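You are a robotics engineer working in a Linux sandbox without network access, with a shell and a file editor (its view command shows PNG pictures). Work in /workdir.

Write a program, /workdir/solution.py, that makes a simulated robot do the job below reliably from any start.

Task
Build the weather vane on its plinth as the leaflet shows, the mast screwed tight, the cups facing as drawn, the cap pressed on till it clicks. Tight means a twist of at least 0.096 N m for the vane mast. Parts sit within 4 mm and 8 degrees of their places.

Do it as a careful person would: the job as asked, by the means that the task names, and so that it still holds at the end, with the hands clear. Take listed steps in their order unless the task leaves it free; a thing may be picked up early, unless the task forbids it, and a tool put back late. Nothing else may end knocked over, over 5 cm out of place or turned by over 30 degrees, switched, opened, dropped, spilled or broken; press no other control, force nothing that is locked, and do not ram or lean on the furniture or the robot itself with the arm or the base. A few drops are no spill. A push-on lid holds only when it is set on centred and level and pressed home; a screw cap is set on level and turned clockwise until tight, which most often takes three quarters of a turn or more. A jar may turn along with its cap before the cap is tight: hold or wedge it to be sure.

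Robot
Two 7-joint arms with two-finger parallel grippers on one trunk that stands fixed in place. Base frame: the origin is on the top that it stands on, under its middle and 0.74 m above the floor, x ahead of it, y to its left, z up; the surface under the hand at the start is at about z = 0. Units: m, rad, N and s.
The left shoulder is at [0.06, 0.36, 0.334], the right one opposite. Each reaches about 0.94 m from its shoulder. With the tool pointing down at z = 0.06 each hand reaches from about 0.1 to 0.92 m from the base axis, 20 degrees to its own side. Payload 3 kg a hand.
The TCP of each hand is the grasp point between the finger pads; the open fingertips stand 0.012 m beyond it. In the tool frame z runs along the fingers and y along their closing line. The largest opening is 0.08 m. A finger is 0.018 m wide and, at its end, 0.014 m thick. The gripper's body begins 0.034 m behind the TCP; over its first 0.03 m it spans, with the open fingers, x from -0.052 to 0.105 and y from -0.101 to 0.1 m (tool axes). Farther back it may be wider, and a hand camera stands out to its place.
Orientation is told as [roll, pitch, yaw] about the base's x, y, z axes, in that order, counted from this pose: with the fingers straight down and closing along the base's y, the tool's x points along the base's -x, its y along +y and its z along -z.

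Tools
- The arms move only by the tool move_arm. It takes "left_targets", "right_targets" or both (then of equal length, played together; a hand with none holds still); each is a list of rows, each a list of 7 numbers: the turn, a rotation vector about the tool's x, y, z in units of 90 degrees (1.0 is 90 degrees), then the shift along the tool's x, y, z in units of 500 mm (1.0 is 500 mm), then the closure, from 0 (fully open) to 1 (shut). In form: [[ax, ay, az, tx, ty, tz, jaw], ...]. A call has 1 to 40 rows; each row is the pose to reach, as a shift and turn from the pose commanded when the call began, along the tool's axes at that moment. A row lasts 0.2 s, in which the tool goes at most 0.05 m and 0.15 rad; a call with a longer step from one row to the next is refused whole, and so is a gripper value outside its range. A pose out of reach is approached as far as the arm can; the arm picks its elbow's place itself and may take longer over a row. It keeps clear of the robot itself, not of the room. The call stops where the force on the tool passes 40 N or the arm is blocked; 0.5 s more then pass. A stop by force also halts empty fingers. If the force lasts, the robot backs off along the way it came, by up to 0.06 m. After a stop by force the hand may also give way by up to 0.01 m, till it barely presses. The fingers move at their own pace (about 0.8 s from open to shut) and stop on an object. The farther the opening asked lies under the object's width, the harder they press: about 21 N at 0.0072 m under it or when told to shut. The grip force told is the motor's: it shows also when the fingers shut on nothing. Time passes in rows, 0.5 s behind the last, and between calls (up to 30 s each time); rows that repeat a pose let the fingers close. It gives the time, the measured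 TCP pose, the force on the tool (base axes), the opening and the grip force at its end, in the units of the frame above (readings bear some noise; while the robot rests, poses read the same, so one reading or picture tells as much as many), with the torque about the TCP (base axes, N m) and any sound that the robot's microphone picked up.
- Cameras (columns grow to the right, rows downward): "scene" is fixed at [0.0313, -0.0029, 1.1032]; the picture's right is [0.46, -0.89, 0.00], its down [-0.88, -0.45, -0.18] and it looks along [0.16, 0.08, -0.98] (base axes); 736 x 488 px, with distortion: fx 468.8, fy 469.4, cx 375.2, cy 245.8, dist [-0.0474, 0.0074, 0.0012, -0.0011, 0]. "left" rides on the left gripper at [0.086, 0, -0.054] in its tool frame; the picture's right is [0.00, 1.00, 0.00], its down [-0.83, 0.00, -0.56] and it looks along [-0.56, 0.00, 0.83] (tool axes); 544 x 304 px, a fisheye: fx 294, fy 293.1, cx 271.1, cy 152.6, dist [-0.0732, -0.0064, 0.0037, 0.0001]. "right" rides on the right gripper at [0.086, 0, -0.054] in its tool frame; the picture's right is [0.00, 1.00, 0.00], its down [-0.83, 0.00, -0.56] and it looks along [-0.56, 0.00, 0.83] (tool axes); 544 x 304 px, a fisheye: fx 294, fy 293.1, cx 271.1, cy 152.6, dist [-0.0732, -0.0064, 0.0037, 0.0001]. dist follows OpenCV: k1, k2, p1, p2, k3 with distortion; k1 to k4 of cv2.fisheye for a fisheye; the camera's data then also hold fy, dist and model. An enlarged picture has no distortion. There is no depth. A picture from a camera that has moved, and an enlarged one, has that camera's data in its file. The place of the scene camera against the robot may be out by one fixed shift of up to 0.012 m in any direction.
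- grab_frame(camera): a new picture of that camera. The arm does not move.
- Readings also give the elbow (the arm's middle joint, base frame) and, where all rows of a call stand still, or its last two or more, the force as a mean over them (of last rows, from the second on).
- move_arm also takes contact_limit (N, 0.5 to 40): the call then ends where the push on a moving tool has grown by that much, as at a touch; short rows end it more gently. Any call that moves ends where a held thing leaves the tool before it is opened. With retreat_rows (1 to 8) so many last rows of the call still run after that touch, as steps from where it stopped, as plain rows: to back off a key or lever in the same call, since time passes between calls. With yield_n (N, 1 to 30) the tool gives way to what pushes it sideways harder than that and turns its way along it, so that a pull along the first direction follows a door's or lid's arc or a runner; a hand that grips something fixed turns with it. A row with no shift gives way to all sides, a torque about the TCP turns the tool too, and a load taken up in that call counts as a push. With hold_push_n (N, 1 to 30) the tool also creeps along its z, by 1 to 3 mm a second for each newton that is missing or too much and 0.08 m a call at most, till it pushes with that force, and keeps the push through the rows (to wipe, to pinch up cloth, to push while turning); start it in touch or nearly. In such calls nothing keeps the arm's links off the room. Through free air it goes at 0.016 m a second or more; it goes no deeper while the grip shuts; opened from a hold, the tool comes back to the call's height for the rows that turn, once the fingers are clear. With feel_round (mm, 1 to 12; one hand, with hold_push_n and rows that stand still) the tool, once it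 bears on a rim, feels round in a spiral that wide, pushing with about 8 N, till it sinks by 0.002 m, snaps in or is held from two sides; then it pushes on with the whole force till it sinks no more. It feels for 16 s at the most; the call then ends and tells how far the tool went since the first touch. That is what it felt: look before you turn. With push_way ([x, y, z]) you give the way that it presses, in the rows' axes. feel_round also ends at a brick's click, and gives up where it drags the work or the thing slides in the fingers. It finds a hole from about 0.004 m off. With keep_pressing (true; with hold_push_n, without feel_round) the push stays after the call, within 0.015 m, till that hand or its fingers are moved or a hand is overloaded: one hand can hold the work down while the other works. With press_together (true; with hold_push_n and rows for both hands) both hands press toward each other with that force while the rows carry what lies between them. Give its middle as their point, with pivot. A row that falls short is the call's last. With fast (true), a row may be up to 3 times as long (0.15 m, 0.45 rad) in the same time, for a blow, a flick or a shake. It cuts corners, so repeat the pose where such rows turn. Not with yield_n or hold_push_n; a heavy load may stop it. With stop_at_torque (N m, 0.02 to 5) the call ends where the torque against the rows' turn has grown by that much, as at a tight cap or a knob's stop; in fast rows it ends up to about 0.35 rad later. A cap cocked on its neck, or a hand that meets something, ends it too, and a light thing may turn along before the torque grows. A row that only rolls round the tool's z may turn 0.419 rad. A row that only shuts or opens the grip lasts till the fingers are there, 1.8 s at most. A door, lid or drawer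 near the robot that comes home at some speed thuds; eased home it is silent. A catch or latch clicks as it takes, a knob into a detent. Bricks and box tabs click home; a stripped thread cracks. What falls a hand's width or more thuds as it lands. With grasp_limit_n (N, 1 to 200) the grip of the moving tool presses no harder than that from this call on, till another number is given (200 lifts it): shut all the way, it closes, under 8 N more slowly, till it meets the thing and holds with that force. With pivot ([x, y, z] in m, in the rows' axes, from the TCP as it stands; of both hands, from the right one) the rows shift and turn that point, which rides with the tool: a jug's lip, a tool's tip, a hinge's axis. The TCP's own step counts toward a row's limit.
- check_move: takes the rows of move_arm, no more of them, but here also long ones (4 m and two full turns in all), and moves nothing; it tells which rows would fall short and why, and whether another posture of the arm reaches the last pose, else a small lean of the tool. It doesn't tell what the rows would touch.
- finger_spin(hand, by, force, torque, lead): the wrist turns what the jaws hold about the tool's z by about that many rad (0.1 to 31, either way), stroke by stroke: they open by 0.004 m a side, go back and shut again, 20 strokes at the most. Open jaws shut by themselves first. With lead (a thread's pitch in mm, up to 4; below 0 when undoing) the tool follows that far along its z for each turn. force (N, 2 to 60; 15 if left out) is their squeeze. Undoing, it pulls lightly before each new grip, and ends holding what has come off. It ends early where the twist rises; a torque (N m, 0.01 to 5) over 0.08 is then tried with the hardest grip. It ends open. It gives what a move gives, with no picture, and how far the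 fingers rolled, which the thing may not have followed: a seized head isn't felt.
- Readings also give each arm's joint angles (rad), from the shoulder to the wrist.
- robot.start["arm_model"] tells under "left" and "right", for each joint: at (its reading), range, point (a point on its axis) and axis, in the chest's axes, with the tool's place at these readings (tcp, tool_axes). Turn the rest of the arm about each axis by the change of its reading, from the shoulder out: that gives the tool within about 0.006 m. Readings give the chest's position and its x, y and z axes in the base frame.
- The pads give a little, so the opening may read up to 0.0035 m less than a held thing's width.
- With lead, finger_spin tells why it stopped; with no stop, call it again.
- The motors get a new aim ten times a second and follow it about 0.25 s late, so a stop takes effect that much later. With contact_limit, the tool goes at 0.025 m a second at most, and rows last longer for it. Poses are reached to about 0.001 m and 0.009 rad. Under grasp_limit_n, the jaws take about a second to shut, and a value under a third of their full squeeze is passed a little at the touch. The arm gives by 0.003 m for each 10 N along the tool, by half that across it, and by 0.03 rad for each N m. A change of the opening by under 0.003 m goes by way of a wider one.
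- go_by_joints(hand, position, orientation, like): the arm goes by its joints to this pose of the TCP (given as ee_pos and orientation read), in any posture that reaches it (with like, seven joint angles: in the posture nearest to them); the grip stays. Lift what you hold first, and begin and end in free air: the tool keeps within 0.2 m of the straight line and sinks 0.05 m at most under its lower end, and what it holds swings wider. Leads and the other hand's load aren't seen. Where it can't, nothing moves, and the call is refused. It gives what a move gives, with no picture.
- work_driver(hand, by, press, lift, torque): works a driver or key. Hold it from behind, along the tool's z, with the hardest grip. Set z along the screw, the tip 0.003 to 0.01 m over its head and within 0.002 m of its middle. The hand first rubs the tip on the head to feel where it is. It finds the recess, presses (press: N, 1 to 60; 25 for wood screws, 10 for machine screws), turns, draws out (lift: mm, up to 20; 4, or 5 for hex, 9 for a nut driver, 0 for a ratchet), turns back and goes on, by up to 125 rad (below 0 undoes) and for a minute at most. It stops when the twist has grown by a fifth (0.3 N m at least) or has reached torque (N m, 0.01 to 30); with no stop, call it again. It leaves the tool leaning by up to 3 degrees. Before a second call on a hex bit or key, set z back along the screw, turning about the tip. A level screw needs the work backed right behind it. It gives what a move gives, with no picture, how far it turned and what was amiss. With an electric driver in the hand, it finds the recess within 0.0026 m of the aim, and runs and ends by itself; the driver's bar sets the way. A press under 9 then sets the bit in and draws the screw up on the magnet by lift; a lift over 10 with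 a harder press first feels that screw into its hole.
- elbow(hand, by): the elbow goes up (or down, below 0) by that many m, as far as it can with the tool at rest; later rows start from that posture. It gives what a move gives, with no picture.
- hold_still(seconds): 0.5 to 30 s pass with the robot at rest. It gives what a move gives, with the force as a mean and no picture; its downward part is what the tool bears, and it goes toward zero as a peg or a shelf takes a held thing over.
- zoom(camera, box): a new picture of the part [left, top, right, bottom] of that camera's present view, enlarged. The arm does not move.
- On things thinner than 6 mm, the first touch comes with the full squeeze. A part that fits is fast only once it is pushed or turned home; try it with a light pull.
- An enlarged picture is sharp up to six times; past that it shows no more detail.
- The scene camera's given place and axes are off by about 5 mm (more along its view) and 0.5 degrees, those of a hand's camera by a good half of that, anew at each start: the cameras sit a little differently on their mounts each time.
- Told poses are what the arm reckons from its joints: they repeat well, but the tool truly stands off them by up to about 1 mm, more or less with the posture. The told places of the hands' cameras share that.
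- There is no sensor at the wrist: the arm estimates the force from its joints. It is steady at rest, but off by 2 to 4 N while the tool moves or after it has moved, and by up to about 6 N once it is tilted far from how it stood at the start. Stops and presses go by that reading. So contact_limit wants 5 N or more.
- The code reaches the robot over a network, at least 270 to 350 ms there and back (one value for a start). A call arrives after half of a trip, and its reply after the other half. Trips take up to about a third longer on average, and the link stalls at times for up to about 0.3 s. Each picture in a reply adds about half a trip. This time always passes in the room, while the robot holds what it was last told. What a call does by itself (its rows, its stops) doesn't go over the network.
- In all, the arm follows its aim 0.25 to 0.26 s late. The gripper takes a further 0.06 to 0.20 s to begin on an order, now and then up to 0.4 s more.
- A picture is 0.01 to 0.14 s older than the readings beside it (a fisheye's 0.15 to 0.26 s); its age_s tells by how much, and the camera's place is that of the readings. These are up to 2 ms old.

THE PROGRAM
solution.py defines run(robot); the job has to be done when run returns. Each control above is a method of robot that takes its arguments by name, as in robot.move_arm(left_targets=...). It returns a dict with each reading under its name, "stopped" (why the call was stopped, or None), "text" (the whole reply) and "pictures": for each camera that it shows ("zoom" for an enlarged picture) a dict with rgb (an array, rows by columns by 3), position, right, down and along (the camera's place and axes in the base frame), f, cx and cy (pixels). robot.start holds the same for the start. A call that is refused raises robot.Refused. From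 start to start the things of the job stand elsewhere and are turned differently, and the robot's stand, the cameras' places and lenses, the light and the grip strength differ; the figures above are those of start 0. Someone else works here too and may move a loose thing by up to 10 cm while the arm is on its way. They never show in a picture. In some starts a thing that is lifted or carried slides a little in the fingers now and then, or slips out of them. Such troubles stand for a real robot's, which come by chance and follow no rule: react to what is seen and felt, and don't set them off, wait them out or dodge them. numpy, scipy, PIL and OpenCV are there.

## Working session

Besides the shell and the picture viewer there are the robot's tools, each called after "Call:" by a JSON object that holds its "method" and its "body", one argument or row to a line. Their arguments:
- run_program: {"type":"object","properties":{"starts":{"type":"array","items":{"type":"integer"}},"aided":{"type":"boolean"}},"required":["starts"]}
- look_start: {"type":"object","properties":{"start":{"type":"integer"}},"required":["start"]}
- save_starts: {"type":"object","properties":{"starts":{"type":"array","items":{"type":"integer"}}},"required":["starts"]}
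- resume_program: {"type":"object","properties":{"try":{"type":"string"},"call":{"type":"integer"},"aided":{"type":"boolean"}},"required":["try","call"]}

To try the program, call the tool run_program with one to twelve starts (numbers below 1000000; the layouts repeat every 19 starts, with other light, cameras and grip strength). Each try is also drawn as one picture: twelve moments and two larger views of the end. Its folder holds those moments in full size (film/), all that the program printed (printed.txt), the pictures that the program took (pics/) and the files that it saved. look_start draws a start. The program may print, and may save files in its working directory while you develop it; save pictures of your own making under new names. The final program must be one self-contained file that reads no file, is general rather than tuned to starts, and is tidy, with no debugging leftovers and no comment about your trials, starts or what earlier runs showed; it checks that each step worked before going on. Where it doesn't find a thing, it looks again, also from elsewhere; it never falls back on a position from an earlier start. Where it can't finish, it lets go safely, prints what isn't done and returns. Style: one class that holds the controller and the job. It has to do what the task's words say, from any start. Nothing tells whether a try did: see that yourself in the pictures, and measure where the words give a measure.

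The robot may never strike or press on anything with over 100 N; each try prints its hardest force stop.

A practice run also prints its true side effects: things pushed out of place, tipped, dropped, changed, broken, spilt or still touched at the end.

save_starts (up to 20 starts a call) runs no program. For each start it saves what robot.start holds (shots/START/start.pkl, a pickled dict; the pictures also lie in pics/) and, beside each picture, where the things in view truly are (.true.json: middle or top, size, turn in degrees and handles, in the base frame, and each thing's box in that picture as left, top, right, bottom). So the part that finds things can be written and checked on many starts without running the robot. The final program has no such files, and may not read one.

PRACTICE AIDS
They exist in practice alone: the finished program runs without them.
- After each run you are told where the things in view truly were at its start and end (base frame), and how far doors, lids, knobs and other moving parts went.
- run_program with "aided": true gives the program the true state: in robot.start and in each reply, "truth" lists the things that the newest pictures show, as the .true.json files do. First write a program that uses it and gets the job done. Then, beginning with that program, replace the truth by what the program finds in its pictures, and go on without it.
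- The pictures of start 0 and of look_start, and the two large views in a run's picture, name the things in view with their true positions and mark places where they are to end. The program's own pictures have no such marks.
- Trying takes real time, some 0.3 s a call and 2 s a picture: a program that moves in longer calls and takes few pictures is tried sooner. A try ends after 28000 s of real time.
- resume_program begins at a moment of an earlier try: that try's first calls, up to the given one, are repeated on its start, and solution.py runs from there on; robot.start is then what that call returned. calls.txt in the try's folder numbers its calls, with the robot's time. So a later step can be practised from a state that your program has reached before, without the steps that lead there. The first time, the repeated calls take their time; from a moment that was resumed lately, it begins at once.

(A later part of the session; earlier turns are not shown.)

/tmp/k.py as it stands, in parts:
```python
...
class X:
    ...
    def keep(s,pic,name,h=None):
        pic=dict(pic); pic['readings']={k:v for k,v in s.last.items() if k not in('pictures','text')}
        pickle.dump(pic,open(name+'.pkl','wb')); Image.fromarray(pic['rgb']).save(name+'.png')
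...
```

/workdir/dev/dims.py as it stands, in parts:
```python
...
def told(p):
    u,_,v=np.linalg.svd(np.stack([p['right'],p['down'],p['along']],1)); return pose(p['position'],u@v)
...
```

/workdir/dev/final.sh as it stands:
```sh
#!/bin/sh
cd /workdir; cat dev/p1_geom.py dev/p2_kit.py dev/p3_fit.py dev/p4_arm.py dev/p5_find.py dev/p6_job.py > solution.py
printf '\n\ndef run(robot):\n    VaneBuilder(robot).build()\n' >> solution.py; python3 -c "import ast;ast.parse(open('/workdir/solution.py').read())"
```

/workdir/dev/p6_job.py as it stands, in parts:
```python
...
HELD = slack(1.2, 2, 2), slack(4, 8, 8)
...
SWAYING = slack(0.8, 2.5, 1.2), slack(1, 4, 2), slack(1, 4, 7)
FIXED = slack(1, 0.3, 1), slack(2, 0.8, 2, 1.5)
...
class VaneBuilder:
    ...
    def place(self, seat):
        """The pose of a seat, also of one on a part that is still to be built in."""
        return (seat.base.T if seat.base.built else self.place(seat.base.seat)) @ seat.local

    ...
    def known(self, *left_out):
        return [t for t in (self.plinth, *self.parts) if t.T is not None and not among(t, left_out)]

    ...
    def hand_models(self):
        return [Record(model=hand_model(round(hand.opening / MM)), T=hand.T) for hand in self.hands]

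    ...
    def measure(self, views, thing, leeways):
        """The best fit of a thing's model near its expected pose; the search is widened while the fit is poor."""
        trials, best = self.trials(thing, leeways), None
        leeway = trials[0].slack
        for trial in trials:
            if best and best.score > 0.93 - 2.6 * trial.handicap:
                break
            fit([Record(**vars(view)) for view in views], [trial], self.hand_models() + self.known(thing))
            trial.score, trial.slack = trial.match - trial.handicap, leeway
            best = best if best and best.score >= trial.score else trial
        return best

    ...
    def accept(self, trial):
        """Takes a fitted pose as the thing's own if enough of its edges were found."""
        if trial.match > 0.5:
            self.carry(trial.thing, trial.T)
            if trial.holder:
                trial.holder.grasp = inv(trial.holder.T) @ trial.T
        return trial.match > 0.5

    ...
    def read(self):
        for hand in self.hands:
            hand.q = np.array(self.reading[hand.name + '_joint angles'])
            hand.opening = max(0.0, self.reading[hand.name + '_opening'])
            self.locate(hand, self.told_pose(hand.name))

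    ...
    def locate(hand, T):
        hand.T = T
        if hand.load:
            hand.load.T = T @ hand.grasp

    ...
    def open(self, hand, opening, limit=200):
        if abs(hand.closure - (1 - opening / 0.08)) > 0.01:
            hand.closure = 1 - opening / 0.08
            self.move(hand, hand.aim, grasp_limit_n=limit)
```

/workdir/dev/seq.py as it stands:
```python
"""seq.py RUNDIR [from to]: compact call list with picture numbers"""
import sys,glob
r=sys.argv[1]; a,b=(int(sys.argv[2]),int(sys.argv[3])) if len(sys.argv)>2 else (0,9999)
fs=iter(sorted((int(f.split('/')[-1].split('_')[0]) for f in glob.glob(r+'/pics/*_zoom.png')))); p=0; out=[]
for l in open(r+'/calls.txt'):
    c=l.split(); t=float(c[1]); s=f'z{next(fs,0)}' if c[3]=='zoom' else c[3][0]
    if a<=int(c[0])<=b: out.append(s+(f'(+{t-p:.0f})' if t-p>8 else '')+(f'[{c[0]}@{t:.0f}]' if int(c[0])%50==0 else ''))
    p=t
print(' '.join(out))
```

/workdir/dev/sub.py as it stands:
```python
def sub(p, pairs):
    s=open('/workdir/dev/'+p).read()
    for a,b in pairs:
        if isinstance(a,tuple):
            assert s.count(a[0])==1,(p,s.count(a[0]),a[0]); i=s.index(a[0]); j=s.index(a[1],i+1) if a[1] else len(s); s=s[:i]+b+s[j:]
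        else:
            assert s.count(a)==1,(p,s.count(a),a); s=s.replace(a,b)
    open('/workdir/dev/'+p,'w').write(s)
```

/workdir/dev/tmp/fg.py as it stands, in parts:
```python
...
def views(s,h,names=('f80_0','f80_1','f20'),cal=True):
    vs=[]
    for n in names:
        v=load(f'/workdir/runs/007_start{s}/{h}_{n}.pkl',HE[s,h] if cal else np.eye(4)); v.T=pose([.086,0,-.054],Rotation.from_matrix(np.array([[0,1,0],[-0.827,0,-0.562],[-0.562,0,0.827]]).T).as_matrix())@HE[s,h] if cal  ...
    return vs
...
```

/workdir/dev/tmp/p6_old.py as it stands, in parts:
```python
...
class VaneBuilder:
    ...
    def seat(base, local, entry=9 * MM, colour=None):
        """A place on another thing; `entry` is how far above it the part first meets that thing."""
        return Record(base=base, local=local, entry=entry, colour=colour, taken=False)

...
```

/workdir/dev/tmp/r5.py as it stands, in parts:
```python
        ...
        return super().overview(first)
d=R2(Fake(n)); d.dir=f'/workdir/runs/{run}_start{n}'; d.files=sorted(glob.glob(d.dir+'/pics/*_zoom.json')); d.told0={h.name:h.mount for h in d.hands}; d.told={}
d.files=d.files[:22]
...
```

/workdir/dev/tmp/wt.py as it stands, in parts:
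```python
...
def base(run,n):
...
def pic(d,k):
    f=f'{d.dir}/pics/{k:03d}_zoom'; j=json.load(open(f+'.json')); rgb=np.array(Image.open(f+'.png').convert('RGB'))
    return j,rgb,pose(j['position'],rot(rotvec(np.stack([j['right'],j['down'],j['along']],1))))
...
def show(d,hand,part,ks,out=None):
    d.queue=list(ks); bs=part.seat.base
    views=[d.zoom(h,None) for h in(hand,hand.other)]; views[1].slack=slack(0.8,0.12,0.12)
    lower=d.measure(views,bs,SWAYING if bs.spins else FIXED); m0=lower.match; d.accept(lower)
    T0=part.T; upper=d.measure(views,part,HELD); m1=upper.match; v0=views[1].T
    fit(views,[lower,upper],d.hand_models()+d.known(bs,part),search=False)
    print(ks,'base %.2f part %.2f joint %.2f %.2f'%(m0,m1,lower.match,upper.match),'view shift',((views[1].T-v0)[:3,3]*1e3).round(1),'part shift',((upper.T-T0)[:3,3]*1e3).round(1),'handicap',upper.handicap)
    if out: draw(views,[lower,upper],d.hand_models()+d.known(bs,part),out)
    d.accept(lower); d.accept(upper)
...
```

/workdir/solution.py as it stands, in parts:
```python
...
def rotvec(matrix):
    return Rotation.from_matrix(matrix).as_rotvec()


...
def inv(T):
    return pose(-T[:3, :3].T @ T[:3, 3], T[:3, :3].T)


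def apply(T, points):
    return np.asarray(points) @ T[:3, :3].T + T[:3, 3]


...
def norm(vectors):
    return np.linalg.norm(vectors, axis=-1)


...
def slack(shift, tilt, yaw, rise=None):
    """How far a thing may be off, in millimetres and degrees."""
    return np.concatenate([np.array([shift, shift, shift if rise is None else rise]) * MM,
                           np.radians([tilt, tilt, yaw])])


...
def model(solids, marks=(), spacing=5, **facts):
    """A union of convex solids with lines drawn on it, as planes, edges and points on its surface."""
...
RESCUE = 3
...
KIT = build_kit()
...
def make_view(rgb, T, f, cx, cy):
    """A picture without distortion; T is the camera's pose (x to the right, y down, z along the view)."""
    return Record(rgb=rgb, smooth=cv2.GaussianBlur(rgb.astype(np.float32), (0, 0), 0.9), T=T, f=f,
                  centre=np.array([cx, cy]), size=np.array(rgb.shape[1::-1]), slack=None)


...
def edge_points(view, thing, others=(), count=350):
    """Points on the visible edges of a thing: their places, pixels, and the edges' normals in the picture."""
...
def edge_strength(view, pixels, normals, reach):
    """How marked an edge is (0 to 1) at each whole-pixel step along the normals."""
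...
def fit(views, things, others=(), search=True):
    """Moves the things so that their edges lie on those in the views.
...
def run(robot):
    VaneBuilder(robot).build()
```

View /tmp/m.png

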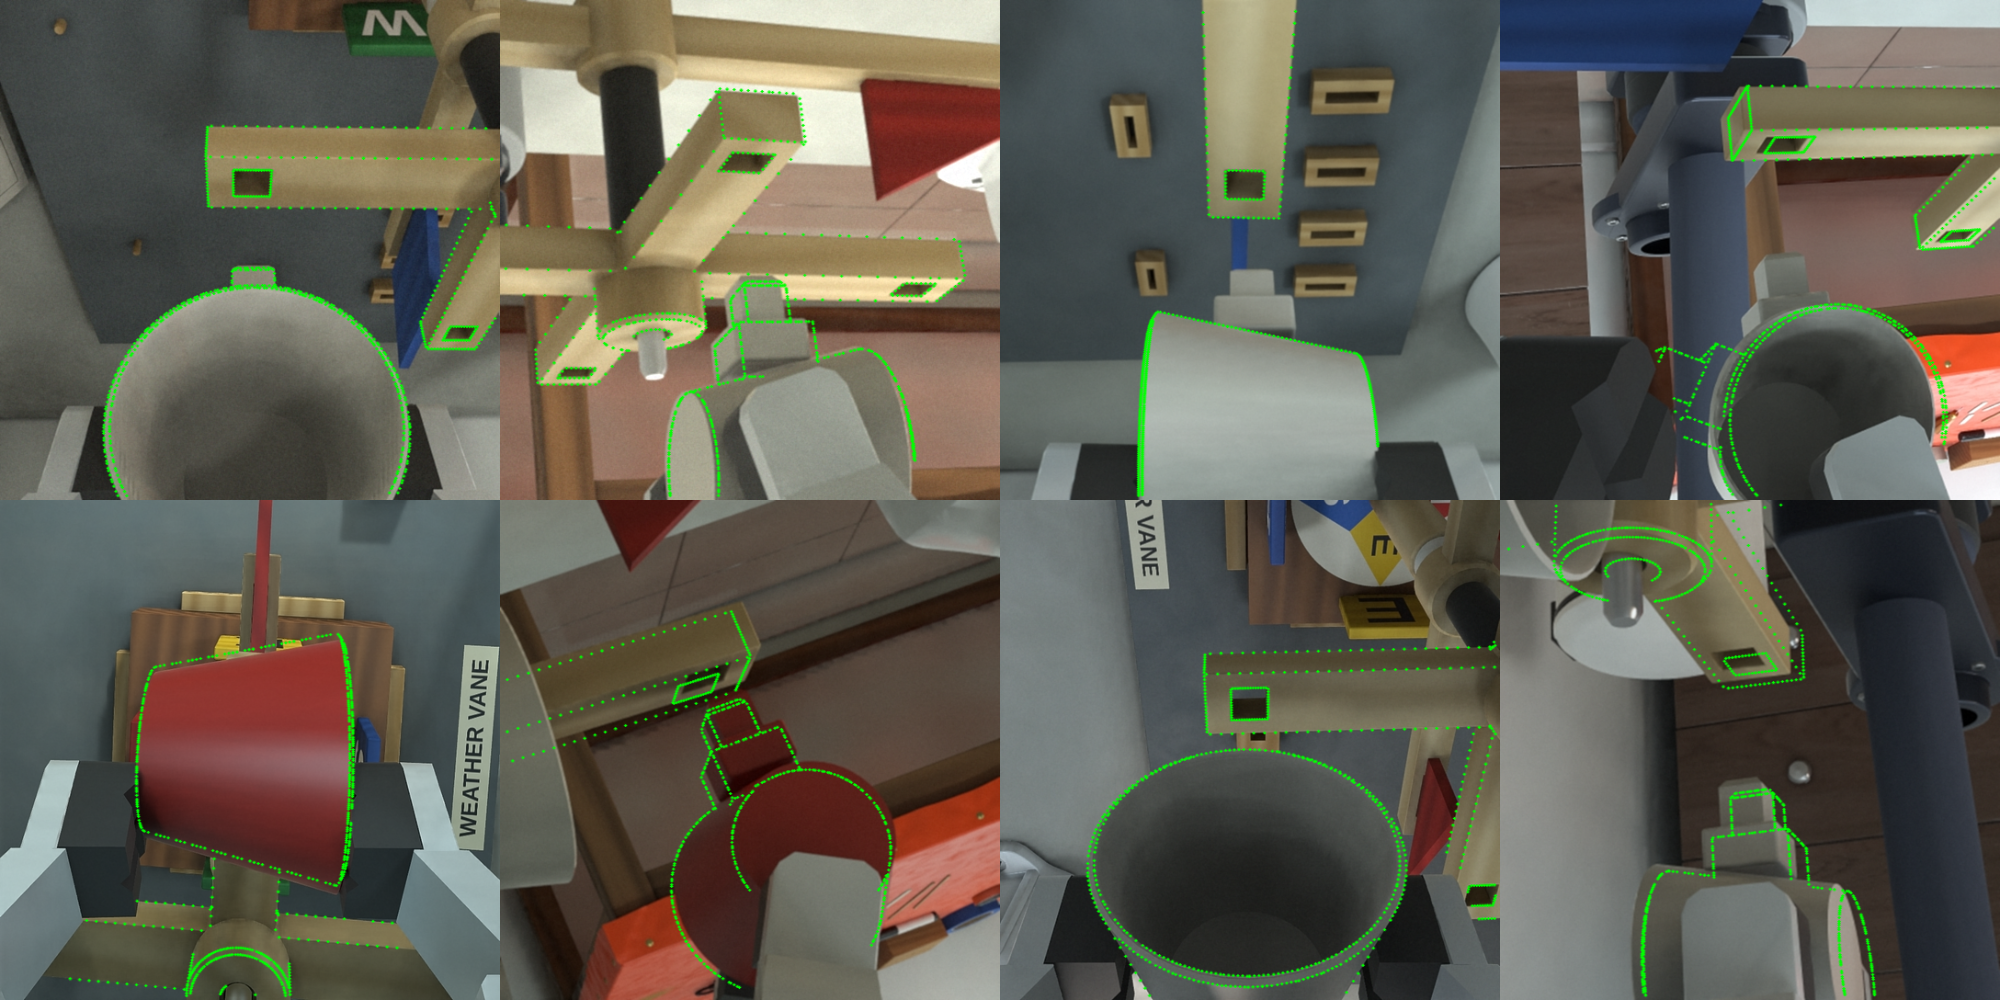

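```bash
cd /workdir; cp -r dev/p6_job.py dev/bak/p6_job_c10.py; cp solution.py dev/bak/solution_024.py; python3 - <<'E'
exec(open('/workdir/dev/sub.py').read())
sub('p6_job.py',[("""            fit([Record(**vars(view)) for view in views], [trial], self.hand_models() + self.known(thing))
""","""            trial.views = [Record(**vars(view)) for view in views]
            fit(trial.views, [trial], self.hand_models() + self.known(thing))
""")])
E
cat > dev/tmp/wt2.py <<'E'
import sys,re,subprocess,copy
sys.argv=['x']+sys.argv[1:]
exec(open('/workdir/dev/tmp/wt.py').read())
def seqs(run,n):
    t=subprocess.run(['python3','/workdir/dev/seq.py',f'/workdir/runs/{run}_start{n}'],capture_output=True,text=True).stdout
    t=re.sub(r'\[.*?\]|\(.*?\)','',t)
    for m in re.finditer(r'z\d+ m m m z(\d+) ((?:[gm] )+)((?:z\d+ z\d+ m )+)',t):
        yield int(m[1]),[tuple(map(int,p)) for p in re.findall(r'z(\d+) z(\d+)',m[3])]
def grasp_of(d,hand,kins,names):
    d.queue=[kins]; v=d.zoom(hand,None); res=[]
    for name in names:
        m=KIT[name]
        for g in m.grips:
            if g.cost>=RESCUE or g.T[1,1]+g.T[0,1]*.1+g.T[2,1]*.01<-2: continue
            hand.opening=g.width; th=Record(model=m,T=hand.T@inv(g.T))
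            pts,px,nr=edge_points(v,th,d.hand_models()[:0],count=120)
            if len(pts)<20: continue
            res.append((edge_strength(v,px,nr,5).max(1).mean(),name,g,th))
    res.sort(key=lambda r:-r[0]); out=[]
    for s,name,g,th in res[:25]:
        hand.opening=g.width; th.slack=slack(1.5,3,3); fit([Record(**vars(v))],[th],d.hand_models())
        out.append((th.match*min(1,len(edge_points(v,th,d.hand_models())[0])/150),name,g,th))
    return max(out,key=lambda r:r[0])
def variants(d,hand,part,ks):
    bs=part.seat.base; out=[]; saved=[(t,t.T) for t in d.known()]; g0=hand.grasp
    for var in range(4):
        for t,T in saved: t.T=T
        hand.grasp=g0
        d.queue=list(ks); views=[d.zoom(h,None) for h in(hand,hand.other)]; views[1].slack=slack(0.8,0.12,0.12) if var<3 else slack(1.1,0.15,0.15)
        lower=d.measure(views,bs,SWAYING if bs.spins else FIXED); d.accept(lower)
        if var: views=lower.views
        if var>=2: views[1].slack=views[1].slack/2
        upper=d.measure(views,part,HELD)
        if var: views=upper.views
        fit(views,[lower,upper],d.hand_models()+d.known(bs,part),search=False)
        rel=inv(lower.T@part.seat.local)@upper.T
        out.append((lower.match,upper.match,apply(rel,-Z*part.model.peg)*1e3))
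        if var==2: keep=lower,upper
    d.accept(keep[0]); d.accept(keep[1]); return out
for n in map(int,sys.argv[1:]):
    order=['mast','tile','bead','shaft','fin','spacer','cross','cup','cap']; at=0; rows=[]
    for kins,pairs in seqs('024',n):
        d=base('024',n); d.queue=[]
        def zoom(h,frame):
            j,rgb,cam=pic(d,d.queue.pop(0)); d.locate(h,cam@inv(d.told[h.name])); return make_view(rgb,h.T@h.mount,j['f'],j['cx'],j['cy'])
        d.zoom=zoom
        c1,c2=pic(d,pairs[0][0])[2],pic(d,pairs[0][1])[2]; hand=d.hands[int(c1[1,3]<c2[1,3])]; hand.other.opening=.08
        names=order[at:at+3]; names+=['head']*('fin' in names)
        s,name,g,th=grasp_of(d,hand,kins,names)
        if s<.6: print(n,kins,'?',name,round(s,2)); continue
        for step in d.steps:
            if any(p.name==name for p in step): break
            for p in step: p.T=d.place(p.seat); p.built=True
        for p in d.parts:
            if not p.built: p.T=None
        part=next(p for p in step if p.name==name); hand.opening=g.width; hand.load=part; hand.square=name!='cup' and abs(g.T[2,1])<.01
        tool=pic(d,pairs[0][0])[2]@inv(d.told[hand.name]); gr=inv(hand.T)@th.T
        best=min(((p.seat,same) for p in step if p.name==name for same in part.model.same),key=lambda x:norm((d.place(x[0])-tool@gr@x[1])[:2,3])+.05*norm(rotvec((inv(d.place(x[0]))@tool@gr@x[1])[:3,:3])))
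        part.seat=best[0]; hand.grasp=gr@best[1]; part.T=tool@hand.grasp; off=inv(d.place(part.seat))@part.T
        if norm(off[:2,3])>.012 or norm(rotvec(off[:3,:3]))>.3: print(n,kins,'off',name); continue
        at=order.index('fin' if name=='head' else name)
        for ks in pairs[:4]:
            o=variants(d,hand,part,ks); rows.append((name,o))
            print(n,ks[0],name,' | '.join('%.2f %.2f'%x[:2] for x in o),' d01',(o[0][2]-o[2][2]).round(1),'d12',(o[1][2]-o[2][2]).round(1),flush=True)
    print('MEAN',np.mean([[x[:2] for x in o] for _,o in rows],0).round(3).tolist(),'low',np.sum([[x[1]<.5 for x in o] for _,o in rows],0))
E
(timeout 560 python3 dev/tmp/wt2.py 110 > /tmp/a.txt 2>&1 &) ; timeout 560 python3 dev/tmp/wt2.py 113 > /tmp/b.txt 2>&1; sleep 5; cut -c1-130 /tmp/a.txt | awk 'NR%2==0 || /MEAN|\?|off/' | tail -45;  tail -3 /tmp/b.txt
```

```text
110 89 mast 0.98 0.92 | 0.98 0.92 | 0.98 0.92 | 0.98 0.92  d01 [-0. -0.  0.] d12 [-0. -0.  0.]
110 96 mast 1.00 0.92 | 1.00 0.92 | 1.00 0.91 | 1.00 0.91  d01 [-0.  0.  0.] d12 [-0.  0.  0.]
110 160 tile 0.93 0.76 | 0.93 0.76 | 0.78 0.76 | 0.78 0.77  d01 [-2.2 -0.   0.7] d12 [-2.2 -0.   0.7]
110 166 tile 0.66 0.74 | 0.66 0.74 | 0.67 0.72 | 0.65 0.75  d01 [-2.3 -0.  -1.4] d12 [-2.3 -0.  -1.4]
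110 187 tile 0.89 0.88 | 0.89 0.88 | 0.89 0.88 | 0.89 0.88  d01 [-0. -0. -0.] d12 [-0. -0. -0.]
110 194 tile 0.89 0.88 | 0.89 0.88 | 0.88 0.82 | 0.89 0.88  d01 [ 0.5 -0.9  0.2] d12 [ 0.5 -0.9  0.2]
110 213 tile 0.95 0.99 | 0.95 0.99 | 0.94 0.99 | 0.94 0.99  d01 [-0. -0. -0.] d12 [-0. -0. -0.]
110 279 ? bead 0.38
110 316 tile 0.49 0.68 | 0.49 0.68 | 0.49 0.91 | 0.51 0.76  d01 [-0.1 -0.1  1.6] d12 [-0.1 -0.1  1.6]
110 322 tile 0.50 0.70 | 0.50 0.70 | 0.51 0.80 | 0.50 0.73  d01 [-0.3 -0.   1.4] d12 [-0.3 -0.   1.4]
110 350 bead 0.79 0.70 | 0.79 0.70 | 0.78 0.70 | 0.78 0.70  d01 [-0. -0.  0.] d12 [-0. -0.  0.]
110 356 bead 0.84 0.63 | 0.84 0.63 | 0.84 0.91 | 0.82 0.66  d01 [-0.  -0.6  0.6] d12 [-0.  -0.6  0.6]
110 379 shaft 0.82 0.67 | 0.82 0.67 | 0.86 0.66 | 0.85 0.67  d01 [ 0. -0. -0.] d12 [ 0. -0. -0.]
110 385 shaft 0.89 0.70 | 0.89 0.70 | 0.76 0.69 | 0.70 0.69  d01 [ 0.1 -0.2 -0. ] d12 [ 0.1 -0.2 -0. ]
110 402 off head
110 431 off fin
110 495 spacer 0.77 0.86 | 0.77 0.86 | 0.78 0.86 | 0.77 0.87  d01 [-0.   0.   0.1] d12 [-0.   0.   0.1]
110 501 spacer 0.94 0.92 | 0.94 0.92 | 0.94 0.93 | 0.94 0.92  d01 [ 0.  -0.  -0.1] d12 [ 0.  -0.  -0.1]
110 527 cross 0.58 0.58 | 0.58 0.58 | 0.57 0.59 | 0.58 0.59  d01 [-0.1 -0.1 -0.1] d12 [-0.1 -0.1 -0.1]
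110 533 cross 0.94 0.61 | 0.94 0.61 | 0.94 0.60 | 0.94 0.61  d01 [-0. -0. -0.] d12 [-0. -0. -0.]
110 553 off cup
110 589 cup 0.69 0.68 | 0.69 0.68 | 0.68 0.67 | 0.69 0.65  d01 [ 0. -0. -0.] d12 [ 0. -0. -0.]
110 595 cup 0.94 0.83 | 0.94 0.83 | 0.86 0.76 | 0.87 0.73  d01 [-0.1  0.5 -0.4] d12 [-0.1  0.5 -0.4]
110 609 off cup
110 643 cup 0.56 0.39 | 0.56 0.39 | 0.52 0.47 | 0.53 0.42  d01 [ 2.9 -5.   1.6] d12 [ 2.9 -5.   1.6]
110 768 cup 0.84 0.88 | 0.84 0.88 | 0.81 0.88 | 0.81 0.88  d01 [-0.  0. -0.] d12 [-0.  0. -0.]
110 774 cup 0.87 0.91 | 0.87 0.91 | 0.86 0.90 | 0.86 0.90  d01 [-0.  0. -0.] d12 [-0.  0. -0.]
110 788 ? cap 0.53
MEAN [[0.82, 0.775], [0.82, 0.775], [0.802, 0.794], [0.804, 0.775]] low [1 1 1 1]
113 1018 cap 0.98 0.55 | 0.98 0.55 | 0.98 0.67 | 0.98 0.65  d01 [ 0.5  0.7 -1. ] d12 [ 0.5  0.7 -1. ]
113 1021 cap 0.96 0.60 | 0.96 0.60 | 0.96 0.64 | 0.96 0.64  d01 [ 0.9  0.9 -0.9] d12 [ 0.9  0.9 -0.9]
MEAN [[0.822, 0.763], [0.822, 0.763], [0.825, 0.776], [0.815, 0.761]] low [6 6 5 6]
```

```bash
cd /workdir; cat dev/harness.py | head -90; grep -n "trial.views" dev/p6_job.py; grep -n "def slack" -A6 dev/p1_geom.py; grep -n "Record" dev/p1_geom.py | head -3
```

```text
# ======================================================================= development harness (not part of the final)
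import pickle, time, os, sys
from PIL import Image
NAMES={'north tile':('tile','red'),'east tile':('tile','yellow'),'south tile':('tile','blue'),'west tile':('tile','green'),'bearing bead':('bead','white'),
 'arrow shaft':('shaft','wood'),'arrow head':('head','red'),'tail fin':('fin','blue'),'spacer tube':('spacer','black'),'rotor cross':('cross','wood'),
 'wind cup':('cup','white'),'vane mast':('mast','wood'),'spindle cap':('cap','black')}
def from_truth(t):
    name,colour=NAMES[t['name']]; m=KIT[name]; R=rot(Z*np.radians(t['yaw']-(90 if name=='cup' else 0)))
    return Record(name=name,colour=colour,model=m,T=pose(np.array(t['centre'])-R@m.middle,R),seat=None,tilt=t['tilt'])
def overlay(view,things,others=()):
    im=view.rgb.copy()
    for k,t in enumerate(things):
        _,px,_=edge_points(view,t,[o for o in (*things,*others) if o is not t],200)
        for u,v in px: cv2.circle(im,(int(round(u*8)),int(round(v*8))),6,[(0,255,255),(255,0,255)][k%2],-1,cv2.LINE_AA,3)
    return im[::-1,::-1]
def tilt_of(T): return np.degrees(angle(T[:3,2],Z))
def show_T(t): return f"{(apply(t.T,t.model.middle)/MM).round(1)} y{np.degrees(heading(t.T[:3,0])):.1f} t{tilt_of(t.T):.1f}"
class Dev(VaneBuilder):
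    n=0; ncall=0; truth=()
    def __init__(s,robot):
        s.log=open('log.txt','w'); s.cpu=time.process_time()
        if 'arm_model' in robot.start and robot.start['clock']<0.1: super().__init__(robot)
        else: s.resume(robot)
    def resume(s,robot):
        import glob
        for f in sorted(glob.glob('/workdir/runs/*/state_*.pkl'))[::-1]:
            if abs(float(f.split('_t')[-1][:-4])-robot.start['clock'])<0.35:
                d=pickle.load(open(f,'rb'))
                if all(norm(np.subtract(d['reading'][k],robot.start[k]))<0.002 for k in('left_ee_pos','right_ee_pos')): break
        else: raise SystemExit('no state')
        s.__dict__.update(d); s.robot=robot; s.reading=robot.start; s.board.model=BOARD
        fresh=[p for st in leaflet(make_thing('plinth','brown')) for p in st]
        for t,n in zip(s.parts,fresh):
            t.seat.local,t.seat.entry,t.seat.proud=n.seat.local,n.seat.entry,n.seat.proud
            for k,v in vars(n).items(): vars(t).setdefault(k,v)
        for t in(s.plinth,*s.parts): t.model=KIT[t.name]
        for h in s.hands: vars(h).setdefault('refused',[]); vars(h).setdefault('square',bool(h.load) and h.load.name!='cup')
        for k,v in dict(mishaps=0,screwed=0.0,suspect=None,pins=np.zeros((0,4))).items(): vars(s).setdefault(k,v)
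        s.read(); s.note('resumed',f)
        while len(s.steps)>1 and s.steps[0][0].name!=s.step_name: del s.steps[0]
    def save(s):
        ms=[(t,t.model) for t in(s.plinth,s.board,*s.parts)]
        for t,_ in ms: t.model=None
        d={k:v for k,v in s.__dict__.items() if k not in('robot','log','cpu','tried','fits')}; d['reading']={k:v for k,v in s.reading.items() if k!='pictures'}
        pickle.dump(d,open(f"state_{s.ncall:04d}_t{s.last_clock:.1f}.pkl",'wb'))
        for t,m in ms: t.model=m
    last_clock=0
    def advance(s,step):
        s.step_name=step[0].name; s.note('== advance',step[0].name,'call',s.ncall,'load',[h.load and h.load.name for h in s.hands],'unsure' if s.unsure else '')
        if not any(h.work for h in s.hands) and s.ncall: s.save()
        try: return super().advance(step)
        except (RuntimeError,s.robot.Refused) as e: s.note('!! TROUBLE',e); raise
        except Exception as e:
            import traceback; s.note('!! CRASH',traceback.format_exc()); raise
    def note(s,*a,views=None,things=None,others=()):
        tag=''
        if views:
            s.n+=1; tag=f'#{s.n:03d}'
            ims=[overlay(v,things,others) for v in views]
            if len(ims)>3: ims=[np.vstack(ims[k::len(ims)//2]) for k in range(len(ims)//2)] if len(ims)%2==0 else ims
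            H=max(i.shape[0] for i in ims)
            Image.fromarray(np.hstack([np.pad(i,((0,H-i.shape[0]),(0,0),(0,0))) for i in ims])).save(f'v{s.n:03d}.jpg',quality=88)
            pickle.dump(dict(views=[(v.T,v.f,v.centre,cv2.imencode('.jpg',v.rgb,[1,97])[1]) for v in views],things=[(getattr(getattr(t,'thing',t),'name',''),t.T) for t in things],
               hands=[(h.T,h.opening) for h in s.hands],world=[(t.name,t.T) for t in s.known()]),open(f'v{s.n:03d}.pkl','wb'))
        print(f"{s.reading['clock']:6.1f}",tag,*a,file=s.log,flush=True)
    def call(s,control,**k):
        cpu=time.process_time()-s.cpu; s.ncall+=1
        try: r=super().call(control,**k)
        except s.robot.Refused as e: s.note('REFUSED',control,e); raise
        s.cpu=time.process_time(); s.last_clock=r['clock']
        h=k.get('hand') or ('left' if 'left_targets' in k else 'right')
        extra=[l for l in r['text'].split('\n') if not l.startswith(('left_','right_','clock','chest','truth')) and 'joints allow' not in l and 'so far' not in l and 'head pan' not in l]
        s.note('  ',s.ncall,control[:4],h[0],r[h+'_ee_pos'],r[h+'_orientation'],'F',r[h+'_wrist_force'],'op',r[h+'_opening'],r[h+'_gripper_force'],
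               {a:b for a,b in k.items() if a not in('hand','position','orientation','like','left_targets','right_targets','grasp_limit_n')} or '',
               'dq %.2f'%np.abs(np.array(k['like'])-r[h+'_joint angles']).max() if 'like' in k else '','cpu %.1f'%cpu if cpu>1.5 else '',*extra)
        return r
    def zoom(s,hand,frame):
        s.ncall+=1
        r=s.robot.zoom(camera=hand.name,box=[int(v) for v in frame]); p=r['pictures']['zoom']; s.last_clock=r.get('clock',s.last_clock)
        s.truth=r.get('truth',[])+[t for t in s.truth if t.get('at')==s.reading['clock']]
        for t in s.truth: t['at']=s.reading['clock']
        s.locate(hand,camera_pose(p)@inv(hand.told_mount))
        return make_view(p['rgb'],hand.T@hand.mount,p['f'],p['cx'],p['cy'])
    def against(s,x):
        mid=apply(x.T,x.model.middle)
        c=[t for t in s.truth if NAMES.get(t['name'],[0])[0]==x.name and norm(t['centre']-mid)<0.03]
        if not c: return ''
        t=min(c,key=lambda t:norm(t['centre']-mid))
919:            trial.views = [Record(**vars(view)) for view in views]
920:            fit(trial.views, [trial], self.hand_models() + self.known(thing))
90:def slack(shift, tilt, yaw, rise=None):
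91-    """How far a thing may be off, in millimetres and degrees."""
92-    return np.concatenate([np.array([shift, shift, shift if rise is None else rise]) * MM,
93-                           np.radians([tilt, tilt, yaw])])
94-
95-
96-# ------------------------------------------------------------------------------------------------ solid models
11:from types import SimpleNamespace as Record
149:    m = Record(solids=[], planes=[], ends=[], normals=[], sharp=[], points=np.zeros((0, 3)), **facts)
```

```bash
cd /workdir; sed -n 90,140p dev/harness.py
```

```text
        t=min(c,key=lambda t:norm(t['centre']-mid))
        return f"| err {((mid-t['centre'])/MM).round(1)} true y{t['yaw']-(90 if x.name=='cup' else 0):.0f} t{t['tilt']}"
    def measure(s,views,thing,lee):
        t=super().measure(views,thing,lee); t.kind={id(RESTING):'rest',id(HELD):'held',id(SEATED):'seat',id(FIXED):'fix',id(SWAYING):'sway'}[id(lee)]; t.before=thing.T; t.views=views
        s.fits=[t]+getattr(s,'fits',[]); return t
    def report(s):
        trials,s.fits=s.fits,[]
        for k,tr in enumerate(trials):
            t=tr.thing; views=tr.views; off=f"d{norm(apply(t.T,t.model.middle)-apply(tr.before,t.model.middle))/MM:.1f}/{np.degrees(norm(rotvec((inv(t.T)@tr.before)[:3,:3]))):.0f}"
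            if len(views)>1 and k==0: off+=f" off {(apply(inv(s.place(t.seat))@t.T,-Z*t.model.peg)/MM+Z*t.model.peg/MM).round(1)}"
            s.note('M',t.name,tr.kind,f"m{tr.match:.2f}{'W'*round(tr.handicap/0.04)}",show_T(t),off,s.against(t),views=views if k==0 else None,things=trials,others=s.hand_models()+s.known(*(x.thing for x in trials)))
    def inspect(s,*a): r=super().inspect(*a); s.report(); return r
    def watch(s,*a): r=super().watch(*a); s.report(); return r
    def find_turn(s,*a): super().find_turn(*a); t=s.fits.pop(0); s.note('M',t.thing.name,'turn',f'm{t.match:.2f}',show_T(t.thing),s.against(t.thing))
    def calibrate(s,hand):
        m=hand.mount; super().calibrate(hand); s.note('cal',hand.name,hand.calibrated,((hand.mount-m)[:3,3]/MM).round(1),np.degrees(rotvec((inv(m)@hand.mount)[:3,:3])).round(2))
    def map_board(s,views):
        super().map_board(views); s.note('survey',len(views),'free',len(s.free),views=views[-6:],things=s.known(),others=s.hand_models())
        for t in(s.plinth,*s.parts):
            if t.T is None: s.note('   S MISSING',t.colour,t.name)
            elif not t.built or t is s.plinth: s.note('   S',t.colour,t.name,show_T(t),s.against(t))
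    def look_closer(s,part,found):
        s.closer=[]; T=part.T; c=time.process_time(); super().look_closer(part,found); vs,s.closer=s.closer,None
        s.note('   CLOSER',part.colour,part.name,show_T(part),f'moved {gap_between(part.model,T,part.T)/MM:.0f} cpu{time.process_time()-c:.0f}',s.against(part),views=vs,things=[part])
    closer=None
    def look(s,*a):
        v=super().look(*a)
        if s.closer is not None: s.closer.append(v)
        return v
    def go_to(s,o):
        s.note('option',o.part.colour,o.part.name,o.hand.name,'to',o.seat and getattr(o.seat.base,'name','board'),f"w{o.grip.width/MM:.0f} tilt{np.degrees(angle(o.T[:3,2],-Z)):.0f} cost{o.cost:.1f} drop{o.drop/MM:.0f}",'at',(o.T[:3,3]/MM).round())
        super().go_to(o)
    def post_watcher(s,o):
        super().post_watcher(o); w=o.hand.other; d=s.place(o.part.seat)[:3,3]-(w.T@w.mount)[:3,3]
        s.note('watcher',w.name,f'dist {norm(d):.2f} way {np.degrees(heading(d)):.0f} down {np.degrees(np.arcsin(-unit(d)[2])):.0f}')
```

```bash
cd /workdir; sed -i 's/t.before=thing.T; t.views=views/t.before=thing.T/' dev/harness.py
(timeout 560 python3 dev/tmp/wt2.py 110 107 > /tmp/a.txt 2>&1 &) ; timeout 560 python3 dev/tmp/wt2.py 113 108 > /tmp/b.txt 2>&1; sleep 20; cat /tmp/a.txt /tmp/b.txt | grep MEAN; cat /tmp/a.txt /tmp/b.txt | python3 -c "
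import sys,re
for l in sys.stdin:
    if '|' not in l: continue
    v=[float(x) for x in re.findall(r'\d\.\d\d',l.split('d01')[0])]
    s=[v[2*k]+v[2*k+1] for k in range(4)]
    if max(s)-min(s)>0.25: print(l.rstrip()[:125])
"
```

```text
MEAN [[0.815, 0.77], [0.825, 0.879], [0.818, 0.878], [0.826, 0.882]] low [1 0 0 0]
MEAN [[0.734, 0.783], [0.736, 0.877], [0.774, 0.865], [0.759, 0.872]] low [1 0 0 0]
MEAN [[0.825, 0.756], [0.798, 0.852], [0.827, 0.843], [0.819, 0.846]] low [6 1 1 0]
MEAN [[0.807, 0.806], [0.864, 0.877], [0.87, 0.874], [0.857, 0.878]] low [1 0 0 0]
110 157 tile 0.87 0.72 | 0.93 0.92 | 0.93 0.92 | 0.93 0.91  d01 [ 3.6 -0.4  1.2] d12 [-0.8  0.6  0.1]
110 160 tile 0.86 0.58 | 0.94 0.90 | 0.94 0.90 | 0.94 0.90  d01 [-1.7 -0.3  0.1] d12 [ 0. -0. -0.]
110 163 tile 0.84 0.76 | 0.92 0.90 | 0.92 0.94 | 0.92 0.93  d01 [-2.2 -0.2  0.2] d12 [-0.1  0.   0.1]
110 166 tile 0.73 0.85 | 0.91 0.92 | 0.91 0.90 | 0.91 0.93  d01 [ 0.2 -0.   0.1] d12 [-0.2  0.  -0.1]
110 316 tile 0.49 0.68 | 0.84 0.71 | 0.83 0.90 | 0.82 0.91  d01 [0.4 0.3 0.1] d12 [ 1.9  0.1 -0.2]
110 319 tile 0.50 0.70 | 0.82 0.83 | 0.82 0.82 | 0.81 0.83  d01 [ 0.1  0.1 -0.3] d12 [ 0. -0. -0.]
110 322 tile 0.50 0.69 | 0.80 0.84 | 0.81 0.83 | 0.81 0.84  d01 [0.5 0.  2.5] d12 [-0. -0.  0.]
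110 325 tile 0.52 0.74 | 0.80 0.79 | 0.81 0.78 | 0.81 0.78  d01 [ 0.3 -0.   2.4] d12 [-0. -0.  0.]
110 356 bead 0.83 0.64 | 0.83 0.91 | 0.82 0.91 | 0.83 0.91  d01 [-0.  -0.3  0.3] d12 [ 0.  -0.3  0.3]
110 379 shaft 0.82 0.67 | 0.33 0.87 | 0.35 0.87 | 0.33 0.88  d01 [-0.1  0.2 -0. ] d12 [ 0.1  0.  -0.1]
110 382 shaft 0.88 0.65 | 0.33 0.88 | 0.00 0.87 | 0.00 0.84  d01 [ 0.1  0.2 -0. ] d12 [ 0.1 -0.  -0.1]
110 385 shaft 0.59 0.70 | 0.20 0.85 | 0.00 0.89 | 0.00 0.89  d01 [-0.   0.2 -0. ] d12 [ 0.1 -0.  -0. ]
110 389 shaft 0.75 0.70 | 0.74 0.92 | 0.74 0.94 | 0.92 0.92  d01 [ 0.  0. -0.] d12 [-0.  0.  0.]
110 527 cross 0.58 0.58 | 0.58 0.88 | 0.57 0.87 | 0.59 0.87  d01 [-0.3 -0.2 -0.2] d12 [0.  0.1 0. ]
110 530 cross 0.73 0.63 | 0.78 0.93 | 0.76 0.91 | 0.81 0.92  d01 [ 0.1  0.1 -0. ] d12 [ 0.   0.  -0.1]
110 533 cross 0.94 0.60 | 0.94 0.92 | 0.92 0.89 | 0.92 0.90  d01 [ 0.   0.1 -0. ] d12 [ 0.  0. -0.]
110 536 cross 0.92 0.60 | 1.00 0.91 | 0.95 0.88 | 1.00 0.90  d01 [ 0.1  0.1 -0. ] d12 [ 0.   0.1 -0. ]
110 589 cup 0.68 0.68 | 0.96 0.79 | 0.96 0.76 | 0.96 0.80  d01 [-0.   0.2 -0.3] d12 [ 0.  0. -0.]
110 643 cup 0.56 0.39 | 0.48 0.77 | 0.71 0.67 | 0.78 0.75  d01 [ 0.3 -4.4  0.3] d12 [ 0.9 -0.5  0.8]
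107 106 mast 0.60 0.68 | 0.98 0.96 | 0.98 0.95 | 0.98 0.95  d01 [-0.1 -0.2  0.9] d12 [-0. -0.  0.]
107 109 mast 0.69 0.64 | 0.99 0.90 | 0.99 0.90 | 0.99 0.90  d01 [-0.1 -0.1  0.7] d12 [-0.  0. -0.]
107 113 mast 0.62 0.60 | 0.99 0.87 | 0.99 0.87 | 0.99 0.87  d01 [-0.2 -0.3  1. ] d12 [ 0.  0. -0.]
107 199 tile 0.74 0.75 | 0.95 0.91 | 0.95 0.91 | 0.95 0.91  d01 [-0.2  0.  -1.6] d12 [ 0.  0. -0.]
107 202 tile 0.74 0.75 | 0.93 0.86 | 0.93 0.86 | 0.93 0.86  d01 [2.5 0.1 0.1] d12 [0. 0. 0.]
107 432 tile 0.64 0.65 | 0.95 0.92 | 0.95 0.92 | 0.95 0.92  d01 [ 1.1 -0.3 -0.2] d12 [0. 0. 0.]
107 485 shaft 0.88 0.59 | 0.34 0.85 | 0.32 0.83 | 0.32 0.84  d01 [ 0.  -0.6 -0. ] d12 [-0.4 -0.1  0.5]
107 489 shaft 0.75 0.61 | 0.26 0.86 | 0.18 0.86 | 0.19 0.86  d01 [ 0.1 -0.5 -0. ] d12 [ 0.1 -0.2 -0. ]
107 492 shaft 0.81 0.68 | 0.31 0.88 | 0.30 0.88 | 0.28 0.88  d01 [ 0.1 -0.6 -0. ] d12 [ 0.1 -0.7 -0. ]
107 495 shaft 0.44 0.67 | 0.48 0.92 | 0.49 0.93 | 0.40 0.92  d01 [ 0.2 -0.2  0.1] d12 [-0. -0.  0.]
107 544 head 0.62 0.68 | 0.90 0.88 | 0.98 0.93 | 0.98 0.93  d01 [0.6 0.  1.2] d12 [ 0.8 -0.2 -0.1]
107 547 head 0.55 0.64 | 0.52 0.91 | 0.90 0.90 | 0.81 0.86  d01 [ 0.8 -0.3  1.4] d12 [ 0.8 -0.   1.4]
107 550 head 0.74 0.84 | 0.61 0.92 | 0.90 0.91 | 0.91 0.92  d01 [-0.7 -0.4  0.1] d12 [ 0.5 -0.7  0.7]
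107 553 head 0.60 0.68 | 0.85 0.92 | 0.85 0.92 | 0.84 0.93  d01 [0.7 0.1 0.6] d12 [ 0.  -0.1 -0. ]
107 631 cup 0.90 0.44 | 0.66 0.73 | 0.88 0.74 | 0.76 0.74  d01 [0.7 0.2 0.3] d12 [ 0.6 -0.2  0.7]
113 138 tile 0.57 0.56 | 0.93 0.93 | 0.93 0.94 | 0.93 0.94  d01 [-1.2 -0.  -0. ] d12 [-0. -0.  0.]
113 304 shaft 0.94 0.57 | 0.33 0.88 | 0.26 0.85 | 0.20 0.87  d01 [ 0.5 -2.  -0. ] d12 [ 0.2 -0.4 -0.2]
113 310 shaft 0.93 0.55 | 0.37 0.87 | 0.38 0.86 | 0.35 0.87  d01 [ 0.1 -0.8  0. ] d12 [-0.1  0.   0. ]
113 314 shaft 0.93 0.58 | 0.34 0.89 | 0.31 0.88 | 0.35 0.89  d01 [ 0.3 -1.2 -0. ] d12 [-0.  0.  0.]
113 507 fin 0.79 0.59 | 0.99 0.96 | 1.00 0.95 | 1.00 0.95  d01 [-0.2  0.3  0.1] d12 [-0.  0. -0.]
113 510 fin 0.69 0.49 | 0.96 0.96 | 0.96 0.96 | 0.96 0.96  d01 [ 0.2  0.1 -0.2] d12 [-0.  0. -0.]
113 695 fin 0.84 0.54 | 0.46 0.89 | 0.86 0.80 | 0.85 0.79  d01 [ 1.9 -0.2  1. ] d12 [ 2.2 -0.2  1.6]
113 902 cup 0.50 0.47 | 0.84 0.84 | 0.85 0.83 | 0.85 0.83  d01 [0.4 0.7 0.3] d12 [0.  0.1 0. ]
113 955 cup 0.55 0.60 | 0.59 0.83 | 0.59 0.82 | 0.59 0.85  d01 [-0.9 -0.3  1.3] d12 [-0.1 -0.   0. ]
113 958 cup 0.53 0.62 | 0.59 0.89 | 0.57 0.89 | 0.58 0.89  d01 [-1.3 -0.1  0.7] d12 [-0.1 -0.   0. ]
113 961 cup 0.42 0.64 | 0.40 0.95 | 0.42 0.95 | 0.48 0.94  d01 [-1.2 -0.2  0.6] d12 [-0.8 -0.1  0.4]
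113 985 cup 0.38 0.43 | 0.40 0.48 | 0.70 0.43 | 0.75 0.62  d01 [ 0.7 -1.   0.4] d12 [ 0.6 -1.   0.8]
113 988 cup 0.36 0.43 | 0.46 0.58 | 0.65 0.59 | 0.53 0.54  d01 [-0.1  9.6  2.4] d12 [-0.4 10.8  0. ]
113 991 cup 0.28 0.24 | 0.38 0.61 | 0.72 0.59 | 0.75 0.62  d01 [-1.6 -0.3  1.9] d12 [-0.2 -0.3  2.2]
113 994 cup 0.47 0.20 | 0.41 0.58 | 0.46 0.51 | 0.48 0.55  d01 [0.5 0.2 3.1] d12 [1.1 0.2 2.5]
108 180 tile 0.79 0.77 | 0.96 0.93 | 0.96 0.93 | 0.95 0.93  d01 [ 0.2 -0.2  0.1] d12 [-0. -0.  0.]
108 186 tile 0.73 0.70 | 0.93 0.90 | 0.92 0.91 | 0.92 0.91  d01 [ 1.7 -0.1  0.6] d12 [-0. -0. -0.]
108 189 tile 0.75 0.76 | 0.90 0.99 | 0.90 0.99 | 0.91 0.97  d01 [ 0.9 -0.1  0.5] d12 [-0.1  0.  -0. ]
108 297 bead 0.62 0.65 | 0.77 0.92 | 0.84 0.91 | 0.83 0.92  d01 [-0.4  0.7  0.8] d12 [-0.3  0.6  0.8]
108 300 bead 0.61 0.60 | 0.82 0.92 | 0.84 0.89 | 0.82 0.91  d01 [-0.2  0.5  0.2] d12 [-0.1  0.1 -0. ]
108 303 bead 0.67 0.61 | 0.85 0.91 | 0.84 0.91 | 0.85 0.91  d01 [-0.5  0.9  0.7] d12 [-0.3  0.6  0.6]
108 306 bead 0.55 0.70 | 0.82 0.90 | 0.82 0.90 | 0.83 0.89  d01 [-0.3  0.4  0.7] d12 [ 0.  -0.  -0.1]
108 412 head 0.76 0.79 | 0.76 0.79 | 0.76 0.79 | 0.42 0.84  d01 [-0.  0. -0.] d12 [0.1 0.  0. ]
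108 416 head 0.32 0.77 | 0.56 0.85 | 0.54 0.85 | 0.68 0.85  d01 [ 0.3 -0.  -0.9] d12 [-0. -0. -0.]
108 419 head 0.65 0.51 | 0.91 0.87 | 0.90 0.85 | 0.79 0.83  d01 [-0.3  0.2 -0.2] d12 [ 0.   0.1 -0. ]
108 602 cup 0.65 0.48 | 0.97 0.68 | 0.97 0.67 | 0.97 0.66  d01 [ 0.1 -1.6  0.6] d12 [ 0.   0.1 -0. ]
```

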